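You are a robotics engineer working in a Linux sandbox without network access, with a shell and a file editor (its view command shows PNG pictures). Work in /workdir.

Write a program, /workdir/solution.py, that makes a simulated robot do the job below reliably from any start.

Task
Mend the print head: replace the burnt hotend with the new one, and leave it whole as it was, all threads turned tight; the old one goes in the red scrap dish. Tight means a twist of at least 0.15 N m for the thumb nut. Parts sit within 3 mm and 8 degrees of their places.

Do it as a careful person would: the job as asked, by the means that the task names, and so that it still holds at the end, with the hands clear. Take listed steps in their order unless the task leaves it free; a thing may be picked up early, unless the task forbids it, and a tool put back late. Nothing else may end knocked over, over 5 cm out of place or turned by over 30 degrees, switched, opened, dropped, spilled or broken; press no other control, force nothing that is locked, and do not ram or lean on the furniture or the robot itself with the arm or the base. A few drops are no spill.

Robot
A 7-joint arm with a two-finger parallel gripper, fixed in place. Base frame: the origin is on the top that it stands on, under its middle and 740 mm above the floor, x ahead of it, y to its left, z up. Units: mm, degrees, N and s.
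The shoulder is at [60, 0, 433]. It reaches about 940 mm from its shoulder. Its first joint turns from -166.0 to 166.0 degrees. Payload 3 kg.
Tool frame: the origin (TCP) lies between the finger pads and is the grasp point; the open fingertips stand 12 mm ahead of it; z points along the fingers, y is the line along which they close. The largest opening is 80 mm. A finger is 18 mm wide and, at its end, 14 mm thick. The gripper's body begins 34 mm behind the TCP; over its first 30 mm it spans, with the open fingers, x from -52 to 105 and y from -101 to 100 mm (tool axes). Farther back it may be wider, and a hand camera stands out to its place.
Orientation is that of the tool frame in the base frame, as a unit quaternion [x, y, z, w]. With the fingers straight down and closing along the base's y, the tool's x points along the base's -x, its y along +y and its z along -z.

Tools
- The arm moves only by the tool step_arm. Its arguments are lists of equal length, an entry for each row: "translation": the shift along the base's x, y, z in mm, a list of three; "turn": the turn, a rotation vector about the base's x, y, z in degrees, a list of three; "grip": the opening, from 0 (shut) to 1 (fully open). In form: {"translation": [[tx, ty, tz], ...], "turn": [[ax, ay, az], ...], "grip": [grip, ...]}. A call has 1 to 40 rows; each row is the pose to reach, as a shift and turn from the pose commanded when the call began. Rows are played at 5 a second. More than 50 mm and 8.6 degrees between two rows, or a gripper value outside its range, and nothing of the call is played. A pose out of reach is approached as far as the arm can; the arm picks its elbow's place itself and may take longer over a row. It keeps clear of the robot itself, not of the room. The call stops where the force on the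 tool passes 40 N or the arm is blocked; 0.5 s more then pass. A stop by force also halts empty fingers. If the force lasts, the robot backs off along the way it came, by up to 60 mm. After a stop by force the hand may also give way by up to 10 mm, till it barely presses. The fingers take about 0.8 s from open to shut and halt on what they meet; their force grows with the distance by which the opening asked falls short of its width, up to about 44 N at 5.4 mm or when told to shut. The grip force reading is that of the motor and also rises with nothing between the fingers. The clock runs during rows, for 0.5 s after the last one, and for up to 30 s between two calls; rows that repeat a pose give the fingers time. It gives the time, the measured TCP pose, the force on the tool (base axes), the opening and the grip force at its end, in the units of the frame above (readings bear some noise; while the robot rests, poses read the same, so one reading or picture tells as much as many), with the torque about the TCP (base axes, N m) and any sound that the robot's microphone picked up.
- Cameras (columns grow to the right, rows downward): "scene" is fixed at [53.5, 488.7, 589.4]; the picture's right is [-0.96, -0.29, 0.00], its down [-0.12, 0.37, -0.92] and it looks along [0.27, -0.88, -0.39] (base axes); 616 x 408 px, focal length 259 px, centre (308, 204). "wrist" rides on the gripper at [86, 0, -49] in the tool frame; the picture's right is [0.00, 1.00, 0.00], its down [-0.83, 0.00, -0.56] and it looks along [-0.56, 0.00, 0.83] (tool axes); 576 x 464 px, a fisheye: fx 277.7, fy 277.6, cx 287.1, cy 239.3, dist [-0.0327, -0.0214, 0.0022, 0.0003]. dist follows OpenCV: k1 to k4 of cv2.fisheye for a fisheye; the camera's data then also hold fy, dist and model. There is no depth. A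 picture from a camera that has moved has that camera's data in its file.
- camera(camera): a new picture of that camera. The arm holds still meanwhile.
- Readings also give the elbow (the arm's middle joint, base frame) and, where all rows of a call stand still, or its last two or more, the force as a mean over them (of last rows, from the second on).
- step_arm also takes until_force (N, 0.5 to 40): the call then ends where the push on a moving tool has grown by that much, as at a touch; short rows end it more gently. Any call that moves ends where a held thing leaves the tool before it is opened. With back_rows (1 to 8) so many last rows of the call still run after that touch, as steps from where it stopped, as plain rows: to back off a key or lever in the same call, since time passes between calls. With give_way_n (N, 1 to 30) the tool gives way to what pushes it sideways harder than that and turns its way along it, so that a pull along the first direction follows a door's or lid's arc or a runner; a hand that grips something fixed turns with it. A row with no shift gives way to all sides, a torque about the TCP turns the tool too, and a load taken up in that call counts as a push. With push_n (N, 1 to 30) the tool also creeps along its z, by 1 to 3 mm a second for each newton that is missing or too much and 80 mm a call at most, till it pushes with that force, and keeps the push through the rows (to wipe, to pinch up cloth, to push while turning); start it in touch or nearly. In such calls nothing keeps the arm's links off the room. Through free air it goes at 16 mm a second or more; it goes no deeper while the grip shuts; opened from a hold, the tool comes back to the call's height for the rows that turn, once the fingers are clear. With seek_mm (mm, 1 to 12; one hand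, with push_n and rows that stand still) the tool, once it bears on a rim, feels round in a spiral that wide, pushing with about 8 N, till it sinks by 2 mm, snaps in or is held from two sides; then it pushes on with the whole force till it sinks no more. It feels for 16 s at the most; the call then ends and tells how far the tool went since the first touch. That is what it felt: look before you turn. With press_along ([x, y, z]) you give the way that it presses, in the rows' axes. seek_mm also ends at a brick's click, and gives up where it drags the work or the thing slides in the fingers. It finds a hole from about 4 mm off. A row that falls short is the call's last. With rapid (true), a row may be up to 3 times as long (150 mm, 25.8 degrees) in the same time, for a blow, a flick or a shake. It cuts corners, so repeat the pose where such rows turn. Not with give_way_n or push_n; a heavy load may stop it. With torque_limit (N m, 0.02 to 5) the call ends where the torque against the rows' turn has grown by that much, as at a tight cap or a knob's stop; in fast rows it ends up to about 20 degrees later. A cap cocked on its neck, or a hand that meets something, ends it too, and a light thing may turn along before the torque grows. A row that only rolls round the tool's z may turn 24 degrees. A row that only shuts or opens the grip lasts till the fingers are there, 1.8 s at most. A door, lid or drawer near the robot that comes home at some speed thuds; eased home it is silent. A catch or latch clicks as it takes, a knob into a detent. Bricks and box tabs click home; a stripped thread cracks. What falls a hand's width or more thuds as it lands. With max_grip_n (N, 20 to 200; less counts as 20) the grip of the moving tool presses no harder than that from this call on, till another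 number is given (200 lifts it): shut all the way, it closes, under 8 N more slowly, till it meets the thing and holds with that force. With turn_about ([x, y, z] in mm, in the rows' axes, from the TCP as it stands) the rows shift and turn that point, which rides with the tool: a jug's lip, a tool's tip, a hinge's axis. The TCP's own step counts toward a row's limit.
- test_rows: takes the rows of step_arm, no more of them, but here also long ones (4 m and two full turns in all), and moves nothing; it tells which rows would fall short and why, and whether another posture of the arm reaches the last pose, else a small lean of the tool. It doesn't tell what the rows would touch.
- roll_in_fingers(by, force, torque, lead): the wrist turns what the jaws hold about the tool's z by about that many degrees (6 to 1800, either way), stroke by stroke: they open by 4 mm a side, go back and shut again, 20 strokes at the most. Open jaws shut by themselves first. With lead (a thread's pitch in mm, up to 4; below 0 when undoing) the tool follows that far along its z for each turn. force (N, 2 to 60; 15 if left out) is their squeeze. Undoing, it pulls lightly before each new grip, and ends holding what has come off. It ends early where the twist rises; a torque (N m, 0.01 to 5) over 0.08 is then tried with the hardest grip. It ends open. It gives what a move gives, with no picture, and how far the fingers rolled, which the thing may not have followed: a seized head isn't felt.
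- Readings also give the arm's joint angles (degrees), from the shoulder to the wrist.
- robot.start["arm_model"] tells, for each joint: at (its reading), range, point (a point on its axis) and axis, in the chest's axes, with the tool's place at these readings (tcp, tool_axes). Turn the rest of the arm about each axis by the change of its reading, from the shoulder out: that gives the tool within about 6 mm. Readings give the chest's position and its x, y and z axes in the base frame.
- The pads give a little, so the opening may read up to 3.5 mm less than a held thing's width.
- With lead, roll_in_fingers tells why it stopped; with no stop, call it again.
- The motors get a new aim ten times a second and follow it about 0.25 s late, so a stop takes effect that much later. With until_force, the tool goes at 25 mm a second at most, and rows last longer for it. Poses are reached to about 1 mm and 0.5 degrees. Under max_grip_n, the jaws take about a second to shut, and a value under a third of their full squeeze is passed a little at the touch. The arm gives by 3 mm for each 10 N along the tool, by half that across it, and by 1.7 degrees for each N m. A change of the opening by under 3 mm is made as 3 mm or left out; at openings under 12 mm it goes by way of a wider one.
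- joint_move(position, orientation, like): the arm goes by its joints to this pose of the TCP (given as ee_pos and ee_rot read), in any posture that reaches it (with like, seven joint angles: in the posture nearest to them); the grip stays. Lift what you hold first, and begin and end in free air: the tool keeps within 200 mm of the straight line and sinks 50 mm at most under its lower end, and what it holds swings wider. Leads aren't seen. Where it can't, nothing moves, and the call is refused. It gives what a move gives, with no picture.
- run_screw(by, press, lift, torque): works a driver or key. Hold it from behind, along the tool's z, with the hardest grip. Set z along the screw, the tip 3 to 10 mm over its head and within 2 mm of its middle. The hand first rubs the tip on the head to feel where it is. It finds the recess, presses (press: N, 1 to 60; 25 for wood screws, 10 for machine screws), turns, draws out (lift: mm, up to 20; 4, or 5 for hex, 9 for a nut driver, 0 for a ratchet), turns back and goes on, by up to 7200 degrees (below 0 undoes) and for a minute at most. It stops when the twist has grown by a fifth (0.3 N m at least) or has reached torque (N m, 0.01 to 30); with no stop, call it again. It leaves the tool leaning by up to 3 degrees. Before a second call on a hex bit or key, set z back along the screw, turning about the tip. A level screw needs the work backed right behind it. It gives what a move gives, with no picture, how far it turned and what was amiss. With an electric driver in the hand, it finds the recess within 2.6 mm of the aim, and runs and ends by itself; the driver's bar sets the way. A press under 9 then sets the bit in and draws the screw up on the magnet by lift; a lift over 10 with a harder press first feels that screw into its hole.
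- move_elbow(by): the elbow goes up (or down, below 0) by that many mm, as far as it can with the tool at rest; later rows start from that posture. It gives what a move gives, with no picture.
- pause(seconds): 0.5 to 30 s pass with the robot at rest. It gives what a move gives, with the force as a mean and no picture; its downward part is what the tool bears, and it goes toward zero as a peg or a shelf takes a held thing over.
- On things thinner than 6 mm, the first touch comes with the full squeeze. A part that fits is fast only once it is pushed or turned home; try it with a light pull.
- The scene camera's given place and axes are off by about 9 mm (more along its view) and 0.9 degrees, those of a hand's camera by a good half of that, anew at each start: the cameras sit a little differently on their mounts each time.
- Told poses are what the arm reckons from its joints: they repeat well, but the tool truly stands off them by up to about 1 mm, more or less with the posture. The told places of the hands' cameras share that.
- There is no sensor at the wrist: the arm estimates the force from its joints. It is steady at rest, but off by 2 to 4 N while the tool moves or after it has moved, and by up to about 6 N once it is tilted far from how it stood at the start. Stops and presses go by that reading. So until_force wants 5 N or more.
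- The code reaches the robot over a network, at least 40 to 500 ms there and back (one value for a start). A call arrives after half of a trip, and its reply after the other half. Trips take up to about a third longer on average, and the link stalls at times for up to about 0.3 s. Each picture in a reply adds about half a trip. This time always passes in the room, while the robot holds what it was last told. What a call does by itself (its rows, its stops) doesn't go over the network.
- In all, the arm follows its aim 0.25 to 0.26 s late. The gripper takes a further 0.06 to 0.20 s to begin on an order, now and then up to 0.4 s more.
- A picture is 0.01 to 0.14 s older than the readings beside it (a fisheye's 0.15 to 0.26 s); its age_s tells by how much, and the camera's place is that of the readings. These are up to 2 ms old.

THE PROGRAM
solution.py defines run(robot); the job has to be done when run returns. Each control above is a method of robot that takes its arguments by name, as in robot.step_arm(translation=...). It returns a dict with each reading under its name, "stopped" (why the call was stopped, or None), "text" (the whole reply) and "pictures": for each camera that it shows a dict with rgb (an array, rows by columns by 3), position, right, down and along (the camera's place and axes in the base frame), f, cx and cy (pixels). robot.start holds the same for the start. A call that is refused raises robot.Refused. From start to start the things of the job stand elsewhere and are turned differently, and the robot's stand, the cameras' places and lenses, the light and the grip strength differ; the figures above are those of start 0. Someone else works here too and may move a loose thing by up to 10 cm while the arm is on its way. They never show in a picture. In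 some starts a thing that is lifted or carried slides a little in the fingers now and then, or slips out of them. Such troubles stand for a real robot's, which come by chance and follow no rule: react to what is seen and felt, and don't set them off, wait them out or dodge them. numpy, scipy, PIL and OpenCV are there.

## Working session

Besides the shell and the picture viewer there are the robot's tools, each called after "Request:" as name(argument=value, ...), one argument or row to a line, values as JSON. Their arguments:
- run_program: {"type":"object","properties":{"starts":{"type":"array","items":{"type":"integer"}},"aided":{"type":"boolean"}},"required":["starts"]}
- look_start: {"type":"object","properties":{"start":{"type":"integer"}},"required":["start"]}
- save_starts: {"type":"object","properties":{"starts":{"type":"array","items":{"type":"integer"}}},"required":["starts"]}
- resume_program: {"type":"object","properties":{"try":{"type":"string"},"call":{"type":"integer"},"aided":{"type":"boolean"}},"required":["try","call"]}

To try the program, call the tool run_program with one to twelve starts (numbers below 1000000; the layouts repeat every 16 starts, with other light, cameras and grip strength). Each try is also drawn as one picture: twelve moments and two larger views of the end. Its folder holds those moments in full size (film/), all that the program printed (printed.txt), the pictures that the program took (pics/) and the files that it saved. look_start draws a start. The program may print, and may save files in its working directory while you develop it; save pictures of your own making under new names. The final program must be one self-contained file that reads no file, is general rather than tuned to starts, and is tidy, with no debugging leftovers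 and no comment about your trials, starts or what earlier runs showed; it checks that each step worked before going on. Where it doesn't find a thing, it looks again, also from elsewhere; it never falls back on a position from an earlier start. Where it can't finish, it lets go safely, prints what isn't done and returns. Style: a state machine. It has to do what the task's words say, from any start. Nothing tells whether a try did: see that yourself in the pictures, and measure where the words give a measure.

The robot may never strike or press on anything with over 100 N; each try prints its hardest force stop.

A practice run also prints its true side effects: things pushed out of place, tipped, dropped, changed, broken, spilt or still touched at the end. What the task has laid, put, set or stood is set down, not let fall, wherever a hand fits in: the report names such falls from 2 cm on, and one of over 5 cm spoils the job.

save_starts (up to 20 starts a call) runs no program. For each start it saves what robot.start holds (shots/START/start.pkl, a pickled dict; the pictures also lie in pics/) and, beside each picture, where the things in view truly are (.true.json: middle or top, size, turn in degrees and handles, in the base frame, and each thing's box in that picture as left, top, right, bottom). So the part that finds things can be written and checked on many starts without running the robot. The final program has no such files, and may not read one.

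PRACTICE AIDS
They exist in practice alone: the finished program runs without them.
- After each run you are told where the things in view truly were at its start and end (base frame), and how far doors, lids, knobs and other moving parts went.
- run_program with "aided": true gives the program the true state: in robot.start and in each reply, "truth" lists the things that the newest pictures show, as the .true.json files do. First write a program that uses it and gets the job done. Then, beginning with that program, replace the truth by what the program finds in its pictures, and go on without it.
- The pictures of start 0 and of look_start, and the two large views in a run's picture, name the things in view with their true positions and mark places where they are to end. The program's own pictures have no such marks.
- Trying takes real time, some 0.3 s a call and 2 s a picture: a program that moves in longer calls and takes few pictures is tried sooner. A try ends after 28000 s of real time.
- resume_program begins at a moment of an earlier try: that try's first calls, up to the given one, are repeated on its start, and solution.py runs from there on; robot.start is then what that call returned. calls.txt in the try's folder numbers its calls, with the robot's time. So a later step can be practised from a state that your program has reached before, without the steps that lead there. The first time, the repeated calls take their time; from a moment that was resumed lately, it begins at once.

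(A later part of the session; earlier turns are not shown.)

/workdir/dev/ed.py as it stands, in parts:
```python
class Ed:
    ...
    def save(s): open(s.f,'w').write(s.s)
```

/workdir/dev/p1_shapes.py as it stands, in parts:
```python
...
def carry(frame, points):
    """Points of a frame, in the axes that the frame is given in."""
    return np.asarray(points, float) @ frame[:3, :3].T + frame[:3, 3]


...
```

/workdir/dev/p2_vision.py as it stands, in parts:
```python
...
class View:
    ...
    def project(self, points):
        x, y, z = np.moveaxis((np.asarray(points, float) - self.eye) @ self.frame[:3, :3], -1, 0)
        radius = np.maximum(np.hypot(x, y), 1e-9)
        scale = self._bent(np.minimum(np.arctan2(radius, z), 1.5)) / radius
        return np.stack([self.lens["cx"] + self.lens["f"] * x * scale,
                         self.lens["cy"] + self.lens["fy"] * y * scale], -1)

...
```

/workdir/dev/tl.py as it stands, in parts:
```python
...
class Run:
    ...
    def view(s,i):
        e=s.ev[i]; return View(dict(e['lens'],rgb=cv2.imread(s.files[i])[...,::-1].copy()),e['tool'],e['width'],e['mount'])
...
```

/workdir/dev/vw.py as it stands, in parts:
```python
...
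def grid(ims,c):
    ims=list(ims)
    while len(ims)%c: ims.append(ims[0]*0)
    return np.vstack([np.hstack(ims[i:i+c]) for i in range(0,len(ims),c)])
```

Request:
run_program(
  starts=[4,1,3,5,6,8,9,10],
  aided=true,
)

```text
start 4: the program ran to its end; ended at 392 s after 139 calls; force stops 2, the hardest at 49 N; side effects: none; picture: runs/027_start4/film.png
truly, at the start (base frame, mm): new hotend middle [166.0, 705.0, 11.0], turned -66.0 degrees; hotend clamp middle [199.0, 649.0, 67.0], turned 45.0 degrees; thumb nut middle [213.0, 663.0, 78.0], turned 45.0 degrees; fan duct middle [220.0, 629.0, 55.0], turned 45.0 degrees; burnt hotend middle [216.0, 632.0, 50.0], turned 45.0 degrees; red scrap dish inside top [348.0, 731.0, 4.0], turned 56.0 degrees
truly, at the end (base frame, mm): new hotend middle [166.0, 705.0, 11.0], turned -66.0 degrees; thumb nut middle [246.0, 491.0, 10.0], turned 149.0 degrees; burnt hotend middle [341.0, 717.0, 15.0], turned 43.0 degrees; red scrap dish inside top [349.0, 731.0, 4.0], turned 56.0 degrees; leaflet middle [-38.0, 758.0, 133.0], turned 40.0 degrees; red scrap dish middle [349.0, 731.0, 14.0], turned 56.0 degrees; temperature tower middle [270.0, 1115.0, 34.0], turned 37.0 degrees; stepper motor middle [582.0, 804.0, 31.0], turned 35.0 degrees
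new hotend, pick_up: the arm was held up (stopped in row 5: the force on the tool passed its limit at 49 N (the readings are from after the stop); the commanded pose is now the measured one)
new hotend, pick_up: the fingers have no room to take it
new hotend, pick_up: the fingers have no room to take it
new hotend, pick_up: the arm was held up (stopped in row 5: the force on the tool passed its limit at 46 N (the readings are from after the stop); the commanded pose is now the measured one)
new hotend, pick_up: the fingers have no room to take it
new hotend, pick_up: the fingers have no room to take it
Not done: the new hotend is lying loose.
Not done: the clamp is lying loose.
Not done: the thumb nut is lying loose.
Not done: the fan duct is lying loose.

start 1: the program ran to its end; ended at 815 s after 289 calls; force stops 0; side effects: none; picture: runs/027_start1/film.png
truly, at the start (base frame, mm): new hotend middle [17.0, 559.0, 11.0], turned -78.0 degrees; hotend clamp middle [164.0, 543.0, 67.0], turned 45.0 degrees; thumb nut middle [178.0, 557.0, 78.0], turned 45.0 degrees; fan duct middle [184.0, 523.0, 55.0], turned 45.0 degrees; burnt hotend middle [181.0, 526.0, 50.0], turned 45.0 degrees; red scrap dish inside top [327.0, 551.0, 4.0], turned 60.0 degrees; red scrap dish middle [327.0, 551.0, 14.0], turned 60.0 degrees; leaflet middle [29.0, 830.0, 133.0], turned 46.0 degrees
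truly, at the end (base frame, mm): new hotend middle [181.0, 527.0, 50.0], turned 45.0 degrees; hotend clamp middle [164.0, 543.0, 67.0], turned 45.0 degrees; thumb nut middle [178.0, 557.0, 78.0], turned -147.0 degrees; fan duct middle [184.0, 523.0, 55.0], turned 45.0 degrees; burnt hotend middle [328.0, 551.0, 15.0], turned 30.0 degrees; red scrap dish inside top [328.0, 552.0, 4.0], turned 60.0 degrees; red scrap dish middle [328.0, 552.0, 14.0], turned 60.0 degrees; stepper motor middle [546.0, 698.0, 31.0], turned 35.0 degrees; leaflet middle [29.0, 830.0, 133.0], turned 46.0 degrees
new hotend, insert: it has to be taken anew
Done: the new hotend is in, the head is whole, the burnt one is in the dish.

start 3: the program ran to its end; ended at 766 s after 272 calls; force stops 0; side effects: none; picture: runs/027_start3/film.png
truly, at the start (base frame, mm): new hotend middle [117.0, 521.0, 11.0], turned -141.0 degrees; hotend clamp middle [164.0, 614.0, 67.0], turned 45.0 degrees; thumb nut middle [178.0, 628.0, 78.0], turned 45.0 degrees; fan duct middle [184.0, 593.0, 55.0], turned 45.0 degrees; burnt hotend middle [181.0, 597.0, 50.0], turned 45.0 degrees; red scrap dish inside top [331.0, 782.0, 4.0], turned 11.0 degrees; leaflet middle [-28.0, 755.0, 133.0], turned 46.0 degrees
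truly, at the end (base frame, mm): new hotend middle [181.0, 597.0, 50.0], turned 45.0 degrees; hotend clamp middle [165.0, 614.0, 67.0], turned 45.0 degrees; thumb nut middle [178.0, 628.0, 78.0], turned 166.0 degrees; fan duct middle [184.0, 593.0, 55.0], turned 45.0 degrees; burnt hotend middle [333.0, 768.0, 15.0], turned 0.0 degrees; red scrap dish inside top [331.0, 782.0, 4.0], turned 11.0 degrees; red scrap dish middle [331.0, 782.0, 14.0], turned 11.0 degrees; leaflet middle [-28.0, 755.0, 133.0], turned 46.0 degrees; stepper motor middle [546.0, 769.0, 31.0], turned 35.0 degrees
new hotend, insert: it has to be taken anew
Done: the new hotend is in, the head is whole, the burnt one is in the dish.

start 5: the program ran to its end; ended at 843 s after 270 calls; force stops 0; side effects: none; picture: runs/027_start5/film.png
truly, at the start (base frame, mm): new hotend middle [27.0, 523.0, 11.0], turned -135.0 degrees; hotend clamp middle [164.0, 614.0, 67.0], turned 45.0 degrees; thumb nut middle [178.0, 628.0, 78.0], turned 45.0 degrees; fan duct middle [184.0, 593.0, 55.0], turned 45.0 degrees; burnt hotend middle [181.0, 597.0, 50.0], turned 45.0 degrees; red scrap dish inside top [324.0, 768.0, 4.0], turned 60.0 degrees; red scrap dish middle [324.0, 768.0, 14.0], turned 60.0 degrees; leaflet middle [-1.0, 805.0, 133.0], turned 58.0 degrees
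truly, at the end (base frame, mm): new hotend middle [181.0, 597.0, 50.0], turned 45.0 degrees; hotend clamp middle [164.0, 614.0, 67.0], turned 45.0 degrees; thumb nut middle [178.0, 628.0, 78.0], turned 164.0 degrees; fan duct middle [184.0, 593.0, 55.0], turned 45.0 degrees; burnt hotend middle [316.0, 752.0, 15.0], turned 14.0 degrees; red scrap dish inside top [324.0, 768.0, 4.0], turned 60.0 degrees; red scrap dish middle [324.0, 768.0, 14.0], turned 60.0 degrees; leaflet middle [-1.0, 805.0, 133.0], turned 58.0 degrees; stepper motor middle [546.0, 769.0, 31.0], turned 35.0 degrees
new hotend, insert: it has to be taken anew
Done: the new hotend is in, the head is whole, the burnt one is in the dish.

start 6: the program ran to its end; ended at 328 s after 102 calls; force stops 0; side effects: ph burnt is still touched; picture: runs/027_start6/film.png
truly, at the start (base frame, mm): new hotend middle [78.0, 475.0, 11.0], turned -159.0 degrees; hotend clamp middle [129.0, 578.0, 67.0], turned 45.0 degrees; thumb nut middle [143.0, 593.0, 78.0], turned 45.0 degrees; fan duct middle [149.0, 558.0, 55.0], turned 45.0 degrees; burnt hotend middle [146.0, 561.0, 50.0], turned 45.0 degrees; red scrap dish inside top [256.0, 642.0, 4.0], turned 62.0 degrees; red scrap dish middle [256.0, 642.0, 14.0], turned 62.0 degrees
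truly, at the end (base frame, mm): new hotend middle [78.0, 475.0, 11.0], turned -159.0 degrees; hotend clamp middle [316.0, 505.0, 9.0], turned 60.0 degrees; thumb nut middle [174.0, 420.0, 10.0], turned -31.0 degrees; fan duct middle [231.0, 477.0, 21.0], turned 45.0 degrees; burnt hotend middle [73.0, 640.0, 235.0], turned 30.0 degrees; red scrap dish inside top [256.0, 642.0, 4.0], turned 62.0 degrees; leaflet middle [-15.0, 742.0, 133.0], turned 49.0 degrees; red scrap dish middle [256.0, 642.0, 14.0], turned 62.0 degrees
burnt hotend, discard: there is no room to put it down
burnt hotend, discard: there is no room to put it down
burnt hotend, discard: there is no room to put it down
burnt hotend, discard: there is no room to put it down
burnt hotend, discard: there is no room to put it down
burnt hotend, discard: there is no room to put it down
Not done: the burnt hotend is lying loose.
Not done: the new hotend is lying loose.
Not done: the clamp is lying loose.
Not done: the thumb nut is lying loose.
Not done: the fan duct is lying loose.

start 8: the program ran to its end; ended at 732 s after 273 calls; force stops 0; side effects: none; picture: runs/027_start8/film.png
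truly, at the start (base frame, mm): new hotend middle [485.0, 101.0, 11.0], turned -13.0 degrees; hotend clamp middle [600.0, 218.0, 67.0], turned 0.0 degrees; thumb nut middle [620.0, 218.0, 78.0], turned 0.0 degrees; fan duct middle [600.0, 189.0, 55.0], turned 0.0 degrees; burnt hotend middle [600.0, 194.0, 50.0], turned 0.0 degrees; red scrap dish inside top [826.0, 132.0, 4.0], turned 27.0 degrees; leaflet middle [512.0, 406.0, 133.0], turned -6.0 degrees
truly, at the end (base frame, mm): new hotend middle [600.0, 193.0, 50.0], turned 0.0 degrees; hotend clamp middle [600.0, 218.0, 67.0], turned 0.0 degrees; thumb nut middle [620.0, 218.0, 78.0], turned 135.0 degrees; fan duct middle [600.0, 189.0, 55.0], turned 0.0 degrees; burnt hotend middle [825.0, 129.0, 15.0], turned -31.0 degrees; red scrap dish inside top [826.0, 132.0, 4.0], turned 27.0 degrees; red scrap dish middle [826.0, 132.0, 14.0], turned 27.0 degrees; leaflet middle [512.0, 406.0, 133.0], turned -6.0 degrees; stepper motor middle [980.0, 57.0, 31.0], turned -10.0 degrees
Done: the new hotend is in, the head is whole, the burnt one is in the dish.

start 9: the program ran to its end; ended at 715 s after 242 calls; force stops 0; side effects: none; picture: runs/027_start9/film.png
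truly, at the start (base frame, mm): new hotend middle [223.0, 346.0, 11.0], turned 100.0 degrees; hotend clamp middle [450.0, 318.0, 67.0], turned 0.0 degrees; thumb nut middle [470.0, 318.0, 78.0], turned 0.0 degrees; fan duct middle [450.0, 289.0, 55.0], turned 0.0 degrees; burnt hotend middle [450.0, 294.0, 50.0], turned 0.0 degrees; red scrap dish inside top [701.0, 201.0, 4.0], turned -29.0 degrees; leaflet middle [477.0, 593.0, 133.0], turned 3.0 degrees
truly, at the end (base frame, mm): new hotend middle [451.0, 294.0, 50.0], turned 0.0 degrees; hotend clamp middle [451.0, 319.0, 67.0], turned 0.0 degrees; thumb nut middle [470.0, 318.0, 78.0], turned -55.0 degrees; fan duct middle [450.0, 289.0, 55.0], turned 0.0 degrees; burnt hotend middle [701.0, 200.0, 15.0], turned -30.0 degrees; red scrap dish inside top [702.0, 201.0, 4.0], turned -29.0 degrees; red scrap dish middle [702.0, 201.0, 14.0], turned -29.0 degrees; leaflet middle [477.0, 593.0, 133.0], turned 3.0 degrees; stepper motor middle [830.0, 157.0, 31.0], turned -10.0 degrees
Done: the new hotend is in, the head is whole, the burnt one is in the dish.

start 10: the program ran to its end; ended at 829 s after 317 calls; force stops 0; side effects: none; picture: runs/027_start10/film.png
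truly, at the start (base frame, mm): new hotend middle [59.0, 417.0, 11.0], turned 114.0 degrees; hotend clamp middle [128.0, 508.0, 67.0], turned 45.0 degrees; thumb nut middle [143.0, 522.0, 78.0], turned 45.0 degrees; fan duct middle [149.0, 487.0, 55.0], turned 45.0 degrees; burnt hotend middle [145.0, 491.0, 50.0], turned 45.0 degrees; red scrap dish inside top [267.0, 583.0, 4.0], turned 59.0 degrees; leaflet middle [-54.0, 608.0, 133.0], turned 48.0 degrees
truly, at the end (base frame, mm): new hotend middle [145.0, 491.0, 50.0], turned 45.0 degrees; hotend clamp middle [128.0, 508.0, 67.0], turned 45.0 degrees; thumb nut middle [143.0, 522.0, 78.0], turned -63.0 degrees; fan duct middle [149.0, 487.0, 55.0], turned 45.0 degrees; burnt hotend middle [267.0, 582.0, 15.0], turned 45.0 degrees; red scrap dish inside top [267.0, 583.0, 4.0], turned 59.0 degrees; red scrap dish middle [267.0, 583.0, 14.0], turned 59.0 degrees; leaflet middle [-54.0, 608.0, 133.0], turned 48.0 degrees; stepper motor middle [511.0, 663.0, 31.0], turned 35.0 degrees
burnt hotend, discard: there is no room to put it down
clamp, insert: it does not go all the way down
thumb nut, lift: it has slipped out of the fingers
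fan duct, insert: it has to be taken anew
Done: the new hotend is in, the head is whole, the burnt one is in the dish.
```

```bash
cd /workdir/dev; cat > s.sh <<'E'
#!/bin/bash
for d in /workdir/runs/$1*; do echo "== $d"; grep -v '^      pic' $d/log.txt | grep -v '^        \.' | grep -v '^choose\|^lift\|^    firm' | sed 's/  */ /g; s/<run_path>.//' | cut -c1-${2:-200}; done
E
./s.sh 027_start10 170; awk '/^pick_up new/,/^TROUBLE/' /workdir/runs/027_start4/log.txt | head -16 | cut -c1-170
```

```text
== /workdir/runs/027_start10
find_head call 0 t 0.0
measure_head call 4 t 5.2
 head [145.91 490.62 0. -0. -0. 44.97] mount [-3.66 -3.46 2.67 -0.14 -0.07 0.07] [0.67 0.68 0.6 0.73 0.6 ]
survey call 19 t 24.0
 sight scrap dish [149.25 -18.79 -0.19 -0. 0.01 13.95] 0.38 0.96 
 sight new hotend [-114.07 9.83 -0.01 0. -0. 68.71] 0.47 0.69 
take_off fan duct call 19 t 24.0
 seat fan duct [ 0.27 -0.29 -0.38 0.2 -0.08 0.03] 0.55 0.69 
 gripped fan duct [-0.09 -0.25 -0. 0.13 0.3 0.01] 40.8 [-0.1 -2.6 1.6]
park fan duct call 28 t 42.1
 held fan duct [ 0.47 0.24 -0.03 0.34 -0.08 -0.07] vs usual [ 0.47 0.24 -0.03 0.34 -0.08 -0.07] 0.65 0.78 
 down [ 0.94 -119.69 -0.24 0.29 -0.02 -14.88]
take_off thumb nut call 34 t 52.5
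 seat thumb nut [ 0.16 -0.36 0. 0.27 0.08 -0.02] 0.72 0.86 
 gripped thumb nut [-0.67 0.45 9.8 -0.27 0.02 81.4 ] 22.8 [-0.1 -0.5 0.2]
park thumb nut call 51 t 240.2
 held thumb nut [ 0.69 -1.17 -0.32 0.14 -0.1 15.01] vs usual [ 0.69 -1.17 -5.82 0.14 -0.1 15.01] 0.7 0.9 
 down [ -80.04 -121.26 -0.23 0.09 0.12 14.86]
take_off clamp call 57 t 252.2
 seat clamp [-0.48 -0.1 -0.54 -0.04 -0.16 0.19] 0.71 0.63 
 gripped clamp [ 0.39 0.03 0. 0. -0. 0.06] 15.6 [-0.2 0.8 1.1]
park clamp call 66 t 266.9
 held clamp [ 0.39 -0.3 -0.47 -0.02 -0.04 -0.34] vs usual [ 0.39 -0.3 -0.47 -0.02 -0.04 -0.34] 0.79 0.95 
 down [ 80.91 -160.09 -0.58 -0.22 0.04 14.79]
take_off burnt hotend call 72 t 278.0
 gripped burnt hotend [-0.15 -0.34 0.09 0.17 0.19 0.01] 20.8 [0. 0.7 0.2]
discard burnt hotend call 80 t 292.6
 sight scrap dish [213.11 317.5 0.04 0. -0. 90.82] 0.47 0.88 
TROUBLE Trouble: there is no room to put it down
recover burnt hotend call 82 t 294.3
discard burnt hotend call 84 t 299.1
 sight scrap dish [149.61 -20.23 0.01 0. -0. 12.92] 0.4 0.98 
 sight scrap dish [150.95 -21.27 0.22 0.01 0. 14.24] 0.38 0.97 
 down [150.09 -20.92 4.29 0.11 0.04 0.01]
pick_up new hotend call 92 t 313.8
 sight new hotend [-113.58 8.72 -0.24 0.01 -0. 68.72] 0.72 0.82 
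 sight new hotend [-113.53 8.99 -0. 0.01 -0. 68.73] 0.73 0.8 
 gripped new hotend [-0. 0. 0.1 0. -0. -0. ] 20.8 [0.5 0.8 0.9]
insert new hotend call 105 t 336.3
 held new hotend [ 0.3 -0.84 -0.18 0.06 -0.05 0.12] vs usual [ 0.38 -0.82 0.13 -0.16 -0. 0.27] 0.58 0.62 
 walls [-0.11 -1.38 -0.18] [ 0.19 -0.26 2.94 -0.29 0.31 0.13]
 seated new hotend [ 0.01 -0.25 -0.08 0.01 0.19 0.13] from goal [ 0.01 -0.25 -0.08 0.01 0.19 0.13] [ 0.4 -0.2 3.4]
verify new hotend call 117 t 358.6
 checked new hotend [-0.2 0.19 0.52 -0.09 0.02 0.24] 0.61 0.9 
pick_up clamp call 125 t 367.8
 sight clamp [ 80.71 -160.06 -0.34 0. 0. 15.07] 0.77 0.9 
 sight clamp [ 131.82 -135.23 -0.35 0.01 0. 14.39] 0.68 0.92 
 sight clamp [ 132.17 -135.59 -0.32 0.01 -0. 14.21] 0.78 0.94 
 gripped clamp [ 0.05 -0.09 0.1 -0. -0. -0. ] 15.6 [-0.1 0.3 1.1]
insert clamp call 141 t 393.5
 held clamp [-0.71 -0.4 -1.07 -0.02 -0.02 -0.18] vs usual [-0.95 -0.45 -1.08 0.04 0.08 -0.08] 0.7 0.94 
 tried [-0.48 -0.1 -0.54 0.19] -> [-0.62 0.58 10.12 -0.12] [-0.2 0.7 0.8]
 tried [-0.63 0.54 -0.54 0.19] -> [-0.76 0.35 2.62 0.24] [0.3 1. 1.5]
TROUBLE Trouble: it does not go all the way down
recover clamp call 153 t 410.6
park clamp call 155 t 413.8
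 held clamp [ 1.68 0.36 -2.78 -0.14 0.05 -0.04] vs usual [ 0.73 -0.1 -3.86 -0.1 0.13 -0.12] 0.86 0.96 
 down [ 81.6 -159.36 -0.87 -0.05 -0.03 14.92]
pick_up clamp call 161 t 424.7
 sight clamp [ 81.06 -159.73 -0.37 0.01 0. 15.15] 0.79 0.93 
 sight clamp [ 80.63 -159.62 -0.44 0. -0. 14.92] 0.76 0.94 
 gripped clamp [ 0. -0. 0.1 -0. -0. 0. ] 15.6 [-0.8 0.1 1.3]
insert clamp call 173 t 443.0
 held clamp [ 0.38 -0.52 -2.72 -0.35 -0.44 0.11] vs usual [ 0.64 -0.7 -2.64 -0.45 -0.38 0.09] 0.7 0.95 
 tried [-0.48 -0.1 -0.54 0.19] -> [-0.36 0.04 9.96 0.16] [2.5 2.2 1.3]
 tried [-0.32 0.04 -0.54 0.19] -> [-0.25 -0.23 1.85 0.31] [0.3 1.1 0. ]
 seated clamp [ 0.38 0.02 -0.64 -0.11 -0.15 0.16] from goal [ 0.87 0.12 -0.11 -0.07 0.01 -0.03] [-0.3 1.4 1. ]
verify clamp call 185 t 460.9
 checked clamp [-0.37 -0.21 -0.03 0.14 0.04 0.22] 0.69 0.86 
pick_up thumb nut call 194 t 473.1
 sight thumb nut [ -79.82 -121.6 -0.15 0.01 -0. 13.95] 0.64 0.91 
 sight thumb nut [ -80.14 -121.38 0.15 0.01 -0.01 14.58] 0.66 0.93 
 gripped thumb nut [ 0.09 0.05 0.1 0. -0. 0. ] 23.6 [-0.5 -0.4 1.3]
TROUBLE Trouble: it has slipped out of the fingers
recover thumb nut call 207 t 493.4
 dropped at [ -79.71 -121.1 111.45 0.01 -0.01 14.58]
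pick_up thumb nut call 209 t 496.9
 sight thumb nut [ -78.21 -120.52 -0.49 0.01 0. -37.46] 0.69 0.9 
 sight thumb nut [ -79. -120.52 -0.11 0.01 -0. -33.12] 0.75 0.95 
 gripped thumb nut [-0.07 -0. -0. -0.18 0.48 0. ] 23.6 [ 0.4 -0.1 0.5]
insert thumb nut call 221 t 515.9
 held thumb nut [ 0.11 -0.79 -0.18 0.39 0.02 0.01] vs usual [ 0.43 -0.68 0.12 0.23 0.03 -0.23] 0.64 0.91 
 tried [ 0.16 -0.36 0. -0.02] -> [ 0.18 -0.2 5.01 -0.02] [-1.7 0.8 0.2]
 pull 0.1 [ -2.2 5.2 -10. ]
 seated thumb nut [ -0.85 0.43 4.72 0.64 0.12 -119.57] from goal [ -1.01 0.81 4.71 0.55 -0.2 -119.55] [-0.9 0.9 -0.2]
tighten thumb nut call 231 t 532.5
verify thumb nut call 251 t 728.0
 checked thumb nut [ 0.28 -0.06 -0.08 0.15 -0.24 -15.48] 0.71 0.87 
pick_up fan duct call 260 t 739.2
 sight fan duct [ 1.23 -119.49 -0.27 0.01 0. -14.71] 0.52 0.65 
 sight fan duct [ 0.89 -119.7 -0.51 0.01 0.01 -14.85] 0.69 0.72 
 gripped fan duct [ 0.05 0.09 0. -0. -0. 0. ] 40.8 [-1. 1.5 -0.7]
insert fan duct call 272 t 760.4
 held fan duct [ 0.12 1.4 -17.17 0.7 -0.1 -0.18] vs usual [ 0.08 1.37 -17.06 0.9 0.03 -0.17] 0.64 0.72 
TROUBLE Trouble: it has to be taken anew
recover fan duct call 275 t 763.2
park fan duct call 277 t 766.6
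 held fan duct [ 0.39 0.25 -0.35 -0.01 0.08 0.19] vs usual [ 0.47 1.62 -17.41 0.89 0.1 0.02] 0.67 0.79 
 down [ 0.29 -119.4 -0.72 1.08 0.18 -14.79]
pick_up fan duct call 283 t 777.1
 sight fan duct [ 0.4 -119.25 -0.18 0.01 0.01 -14.95] 0.71 0.65 
 sight fan duct [ 0.38 -119.63 -0.26 0.01 0.01 -14.89] 0.7 0.73 
 gripped fan duct [ 0.34 0.38 -0.1 -0. -0. -0. ] 40.8 [-0.5 1.4 -0.4]
insert fan duct call 295 t 796.3
 held fan duct [ 0.26 -0.78 -0.1 0.4 0.02 -0.11] vs usual [ 0.5 -0.46 -0.24 0.45 -0.07 -0.03] 0.57 0.63 
 tried [ 0.27 -0.29 -0.38 0.03] -> [ 0.62 -0.14 0.66 -0.13] [-0.8 1.3 2.3]
 press -0.9 0.14 [-1. -8.6 19.5]
 pull 0.0 [ 0.3 4. -7.9]
 press -0.9 0.14 [-1.2 -6.2 17.9]
 seated fan duct [ 0.32 -0.23 -0.25 0.57 -0.03 -0.02] from goal [ 0.05 0.06 0.14 0.36 0.05 -0.05] [-0.1 0.6 0.3]
verify fan duct call 306 t 814.6
 checked fan duct [ 0.16 -0.03 -0.88 -0.27 -0.09 0.24] 0.57 0.7 
inspect call 315 t 824.5
pick_up new hotend call 92 t 317.2
        . 93 318.6 [145.8 -29.5  53.1] yaw -270 J3 26.0 J7 -60.6 F [ 0.6 -0.5 -1.4] w 79.9 
        . 94 320.1 [146.  -29.4 129.9] yaw 90 J3 27.7 J7 -59.2 F [ 0.7 -1.3 -0.2] w 79.9 
        . 95 322.0 [ 23.3  97.6 130.1] yaw -255 J3 26.8 J7 -52.3 F [ 2.1  0.  -0.2] w 79.9 
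      pic 14 call 96
    sight new hotend [  15.99   85.97   -0.25    0.      0.   -111.04] 0.65 0.83 
        . 97 325.8 [ 21.3  98.3 130. ] yaw 69 J3 17.8 J7 -19.8 F [ 0.7 -0.4 -1.6] w 79.9 
        . 98 327.2 [21.4 98.2 65.8] yaw 69 J3 16.6 J7 -20.2 F [ 0.7 -0.8 -0.4] w 79.9 
      pic 15 call 99
    sight new hotend [  15.62   85.86   -0.36    0.      0.   -110.88] 0.5 0.78 
        . 100 330.8 [ -0.5 -60.4  65.1] yaw 69 J3 14.6 J7 -21.2 F [-0.1 -0.4 -0.4] w 79.9 
        . 101 332.2 [ 6.7 -2.6 64.7] yaw 70 J3 15.8 J7 -21.0 F [ 0.4 -1.1 -0.3] w 79.9 stopped in row 5: the force on the tool passed its limit at 49 N (the readings are 
TROUBLE <run_path>.Trouble: the arm was held up (stopped in row 5: the force on the tool passed its limit at 49 N (the readings are from after the stop); the commanded po
pick_up new hotend call 103 t 334.6
        . 104 335.5 [10.3  3.2 93.8] yaw 70 J3 16.5 J7 -21.1 F [ 0.6  0.  -0.5] w 79.9 
        . 105 336.7 [  9.8   3.4 129.8] yaw 70 J3 17.5 J7 -21.6 F [ 1.6  0.  -0.3] w 79.9 
```

```bash
cd /workdir/dev; ./s.sh 027_start6 170 | tail -24; for s in 1 3 5 8 9; do ./s.sh 027_start$s 150 | grep -A12 "^insert new\|^discard" | grep -v "^pick\|^verify\|clamp\|^recover\|gripped"; done
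```

```text
 gripped burnt hotend [-0.21 -0.4 -0.19 -0.1 -0.04 -0.26] 20.6 [-1.9 0.4 -2.3]
discard burnt hotend call 80 t 293.8
 sight scrap dish [218.75 280.38 0.02 0. -0. 90.27] 0.45 0.9 
TROUBLE Trouble: there is no room to put it down
recover burnt hotend call 82 t 295.5
discard burnt hotend call 84 t 300.3
 sight scrap dish [136.6 489.55 0.01 0. 0. 77.62] 0.45 0.8 
TROUBLE Trouble: there is no room to put it down
recover burnt hotend call 86 t 302.3
discard burnt hotend call 88 t 307.4
 sight scrap dish [137. 489.99 0.01 0. 0. 77.49] 0.47 0.8 
TROUBLE Trouble: there is no room to put it down
recover burnt hotend call 90 t 308.6
discard burnt hotend call 92 t 313.7
 sight scrap dish [136.63 489.24 -0.01 0. 0. 77.62] 0.46 0.79 
TROUBLE Trouble: there is no room to put it down
recover burnt hotend call 94 t 314.8
discard burnt hotend call 96 t 320.0
 sight scrap dish [137.17 484.81 -0.01 0. 0. 76.65] 0.5 0.8 
TROUBLE Trouble: there is no room to put it down
recover burnt hotend call 98 t 321.1
discard burnt hotend call 100 t 326.1
 sight scrap dish [136.49 484.63 0.02 0. 0. 76.92] 0.5 0.8 
TROUBLE Trouble: there is no room to put it down
discard burnt hotend call 84 t 315.8
 sight scrap dish [121.24 -85.66 0.02 0.01 0.01 15.34] 0.4 0.95 
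 sight scrap dish [120.97 -86.4 -0.05 0.01 0.01 15.33] 0.38 0.96 
 down [121.5 -84.72 6.34 6.91 -0.76 -15.11]
 sight new hotend [ -91.7 140.05 -0.24 -0. 0.01 -123. ] 0.75 0.85 
 sight new hotend [ -91.44 139.98 0.01 -0. 0. -122.5 ] 0.7 0.76 
insert new hotend call 105 t 355.3
TROUBLE Trouble: it has to be taken anew
park new hotend call 107 t 358.4
 held new hotend [ 0.19 0.78 -0.23 -0.19 0.01 -0.28] vs usual [ -0.51 2.93 -1.23 0.12 0.25 -90.17] 0.61 0.85 
 down [ 119.84 -200.14 -0.25 0.2 0.22 -74.87]
 sight new hotend [ 120.4 -200.18 -0.22 -0. 0.01 -74.77] 0.63 0.75 
 sight new hotend [ 120.86 -200.25 -0.02 0.01 0. -74.83] 0.75 0.77 
insert new hotend call 126 t 396.1
 held new hotend [ 0.14 -2.47 0.32 -0.05 -0.04 -0.04] vs usual [-0.17 -2.32 -0.28 -0.1 -0.14 -0.01] 0.6 0.55 
 walls [0.22 0.22 0.36] [-0.28 0.38 6.11 0.05 -0.19 -0.2 ]
 walls [-1.29 -1.29 -1.15] [-0.01 1.83 6.32 -0.08 0.12 -0.2 ]
 walls [1.81 0.46 1.81] [ 0.09 -1.27 3.44 -0.29 0.04 -0.05]
 seated new hotend [ 0.11 -1.33 0.16 -0.5 -0.05 -0.05] from goal [ 0.11 -1.33 0.16 -0.5 -0.05 -0.05] [-0.2 -0.5 7.3]
 checked new hotend [ 0.42 0.77 -0.16 0.21 0.03 0.45] 0.66 0.92 
--
discard burnt hotend call 80 t 292.6
 sight scrap dish [213.11 317.5 0.04 0. -0. 90.82] 0.47 0.88 
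TROUBLE Trouble: there is no room to put it down
discard burnt hotend call 84 t 299.1
 sight scrap dish [149.61 -20.23 0.01 0. -0. 12.92] 0.4 0.98 
 sight scrap dish [150.95 -21.27 0.22 0.01 0. 14.24] 0.38 0.97 
 down [150.09 -20.92 4.29 0.11 0.04 0.01]
 sight new hotend [-113.58 8.72 -0.24 0.01 -0. 68.72] 0.72 0.82 
 sight new hotend [-113.53 8.99 -0. 0.01 -0. 68.73] 0.73 0.8 
insert new hotend call 105 t 336.3
 held new hotend [ 0.3 -0.84 -0.18 0.06 -0.05 0.12] vs usual [ 0.38 -0.82 0.13 -0.16 -0. 0.27] 0.58 0.62 
 walls [-0.11 -1.38 -0.18] [ 0.19 -0.26 2.94 -0.29 0.31 0.13]
 seated new hotend [ 0.01 -0.25 -0.08 0.01 0.19 0.13] from goal [ 0.01 -0.25 -0.08 0.01 0.19 0.13] [ 0.4 -0.2 3.4]
 checked new hotend [-0.2 0.19 0.52 -0.09 0.02 0.24] 0.61 0.9 
discard burnt hotend call 84 t 310.1
 sight scrap dish [237.33 23.99 -0.02 0. 0. -34.59] 0.45 0.95 
 sight scrap dish [236.96 23.97 -0.27 0.01 0.01 -34.23] 0.33 0.97 
 down [234.42 18.05 12.08 19.88 -8.18 -44.35]
 sight new hotend [-98.63 -7.45 -0.23 0. -0. 174.14] 0.77 0.87 
 sight new hotend [-98.82 -7.92 -0.23 0. -0.01 174.26] 0.82 0.91 
insert new hotend call 105 t 350.4
TROUBLE Trouble: it has to be taken anew
park new hotend call 107 t 353.3
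 held new hotend [-0.17 0.64 -0.26 0.15 0.03 0.3 ] vs usual [ -0.06 5.56 -1.09 0.21 -0.15 -179.83] 0.64 0.9 
 down [ 0.79 -199.73 -0.7 -0.02 0.28 60.14]
 sight new hotend [ 1.05 -199.88 -0.24 0. -0. 59.97] 0.8 0.83 
 sight new hotend [ 0.9 -199.97 -0.25 0. -0. 59.87] 0.81 0.81 
insert new hotend call 125 t 391.5
 held new hotend [-0.09 -0.48 -0.47 -0.21 0.05 -0.12] vs usual [-0.41 -0.65 -0.32 -0. -0.09 -0.12] 0.65 0.71 
 walls [ 0.17 -1.03 0.24] [ 0.12 0.24 2.98 -0. -0.09 -0.24]
 seated new hotend [ 0.54 -0.58 -0.73 0.11 -0.05 0.02] from goal [ 0.54 -0.58 -0.73 0.11 -0.05 0.02] [-1.7 -1.3 1.6]
 checked new hotend [ 0.68 -0.25 -0.36 -0.04 -0.08 0.28] 0.67 0.89 
 tried [-0.45 0.11 -0.71 -0.01] -> [ 0.13 -0.35 10.7 -0.02] [-0.7 0.2 0.1]
discard burnt hotend call 84 t 333.9
 sight scrap dish [223.49 19.6 0.26 0. 0. 14.85] 0.36 0.95 
 sight scrap dish [221.73 18.97 -0.17 -0. 0. 14.98] 0.44 0.96 
 down [206.64 16.78 10.65 13.75 -3.75 -29.68]
 sight new hotend [-160.14 57.59 -0.2 0. -0.01 179.33] 0.77 0.88 
 sight new hotend [-160.34 57.06 -0.22 0. -0.01 179.66] 0.82 0.92 
insert new hotend call 105 t 381.2
TROUBLE Trouble: it has to be taken anew
park new hotend call 107 t 385.1
 held new hotend [-0.23 1.07 -0.39 0.04 -0. -0.04] vs usual [ -0.23 5.01 -1.41 0.1 0.29 179.94] 0.58 0.87 
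 down [ 160.33 -120.24 -0.33 0.36 -0.03 60.08]
 sight new hotend [ 161.43 -120.67 -0.22 0. -0. 60.56] 0.77 0.84 
 sight new hotend [ 160.85 -120.92 -0. 0.01 -0. 60.22] 0.77 0.79 
insert new hotend call 126 t 430.4
 held new hotend [-0.49 1.04 -0.64 0.05 0.05 0.02] vs usual [-0.34 0.77 -0.13 -0.07 -0.05 0.1 ] 0.69 0.68 
 walls [1.6 0.54 1.6 ] [ 0.21 1.59 3.26 -0.03 -0.16 -0.22]
 seated new hotend [ 0.35 1.06 -0.54 0.08 -0.11 -0.07] from goal [ 0.35 1.06 -0.54 0.08 -0.11 -0.07] [-1.8 0.3 3.5]
 checked new hotend [ 0.15 -0.14 -0.25 0.01 0.04 -0.04] 0.68 0.92 
 tried [ 0.26 0.05 -0.38 -0.07] -> [ 0.22 0.18 10.45 0.1 ] [0.1 0.6 0.5]
discard burnt hotend call 90 t 314.9
 sight scrap dish [226.48 -60.41 0.11 0.01 -0. 26.75] 0.52 0.96 
 sight scrap dish [225.84 -60.23 -0.19 0. -0.01 26.67] 0.39 0.95 
 down [227.19 -60.38 6.85 6.82 -2.02 -29.8 ]
 sight new hotend [-113.95 -93.97 -0.18 0.01 0. -13.37] 0.72 0.85 
 sight new hotend [-113.82 -94.03 -0.19 0.01 0. -13.32] 0.8 0.83 
insert new hotend call 110 t 349.0
 held new hotend [ 0.01 0.18 -0.49 -0.04 -0.04 -0.54] vs usual [ 0.01 0.5 -0.07 -0.03 -0.04 -0.52] 0.66 0.66 
 walls [1.4 0.09 1.3 ] [ 0.16 1.29 3.13 -0.03 -0.04 -0.06]
 seated new hotend [ 0.27 0.39 -0.87 -0.03 -0.04 -0.06] from goal [ 0.27 0.39 -0.87 -0.03 -0.04 -0.06] [-1.2 1.2 2.3]
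 checked new hotend [ 0.54 -0.2 -0.65 0.09 0.08 -0.18] 0.67 0.9 
discard burnt hotend call 80 t 297.1
 sight scrap dish [251.67 -91.31 0.05 0. -0. 150.56] 0.35 0.96 
 sight scrap dish [252.25 -91.98 -0.02 0. -0. 149.46] 0.28 0.97 
 down [252. -91.15 7.04 6.9 -1.63 -29.83]
 sight new hotend [-227.06 51.81 -0.1 0.01 -0. 99.86] 0.61 0.79 
 sight new hotend [-226.97 51.48 -0.05 0. -0. 100.47] 0.62 0.79 
insert new hotend call 101 t 338.0
 held new hotend [-0.59 0.83 -0.54 -0.14 -0.01 -0.13] vs usual [-0.17 1.04 -1.09 -0.28 -0.34 0.01] 0.55 0.64 
 walls [1.35 0.15 1.35] [-0.08 1.36 2.8 0.04 -0.02 0.29]
 seated new hotend [ 0.25 0.98 -0.6 0.13 -0.1 0.29] from goal [ 0.25 0.98 -0.6 0.13 -0.1 0.29] [1.4 0.7 2.3]
 checked new hotend [ 0.67 0.25 -0.47 0.07 0.04 0.23] 0.57 0.89 
 tried [-0.14 0.37 -0.34 0.15] -> [-0.16 0.46 10.43 -0.08] [ 1.3 -1.7 0.1]
```

```bash
cd /workdir/dev; cat > g.py <<'E'
from tl import *
ims=[]
for n in ('027_start1','027_start3','027_start5','027_start8','027_start9','027_start10','026_start0','026_start2'):
    r=Run(n); i=[i for i,e in enumerate(r.ev) if e['state']=='verify'][0]; v=r.view(i); e=r.ev[i]
    c=v.project(carry(e['things']['scrap dish'][0],(0,0,10))); s=3; half=75
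    M=np.array([[s,0,(half-c[0])*s],[0,s,(half-c[1])*s]]); ims.append(cv2.warpAffine(v.lens['rgb'],M,(2*half*s,2*half*s),flags=cv2.INTER_CUBIC))
r=Run('027_start6'); i=[i for i,e in enumerate(r.ev) if e['state']=='discard'][0]
ims.append(cv2.resize(r.view(i).lens['rgb'],(450,450)))
save('a',grid(ims,5))
E
python g.py
```

```text
(no output)
```

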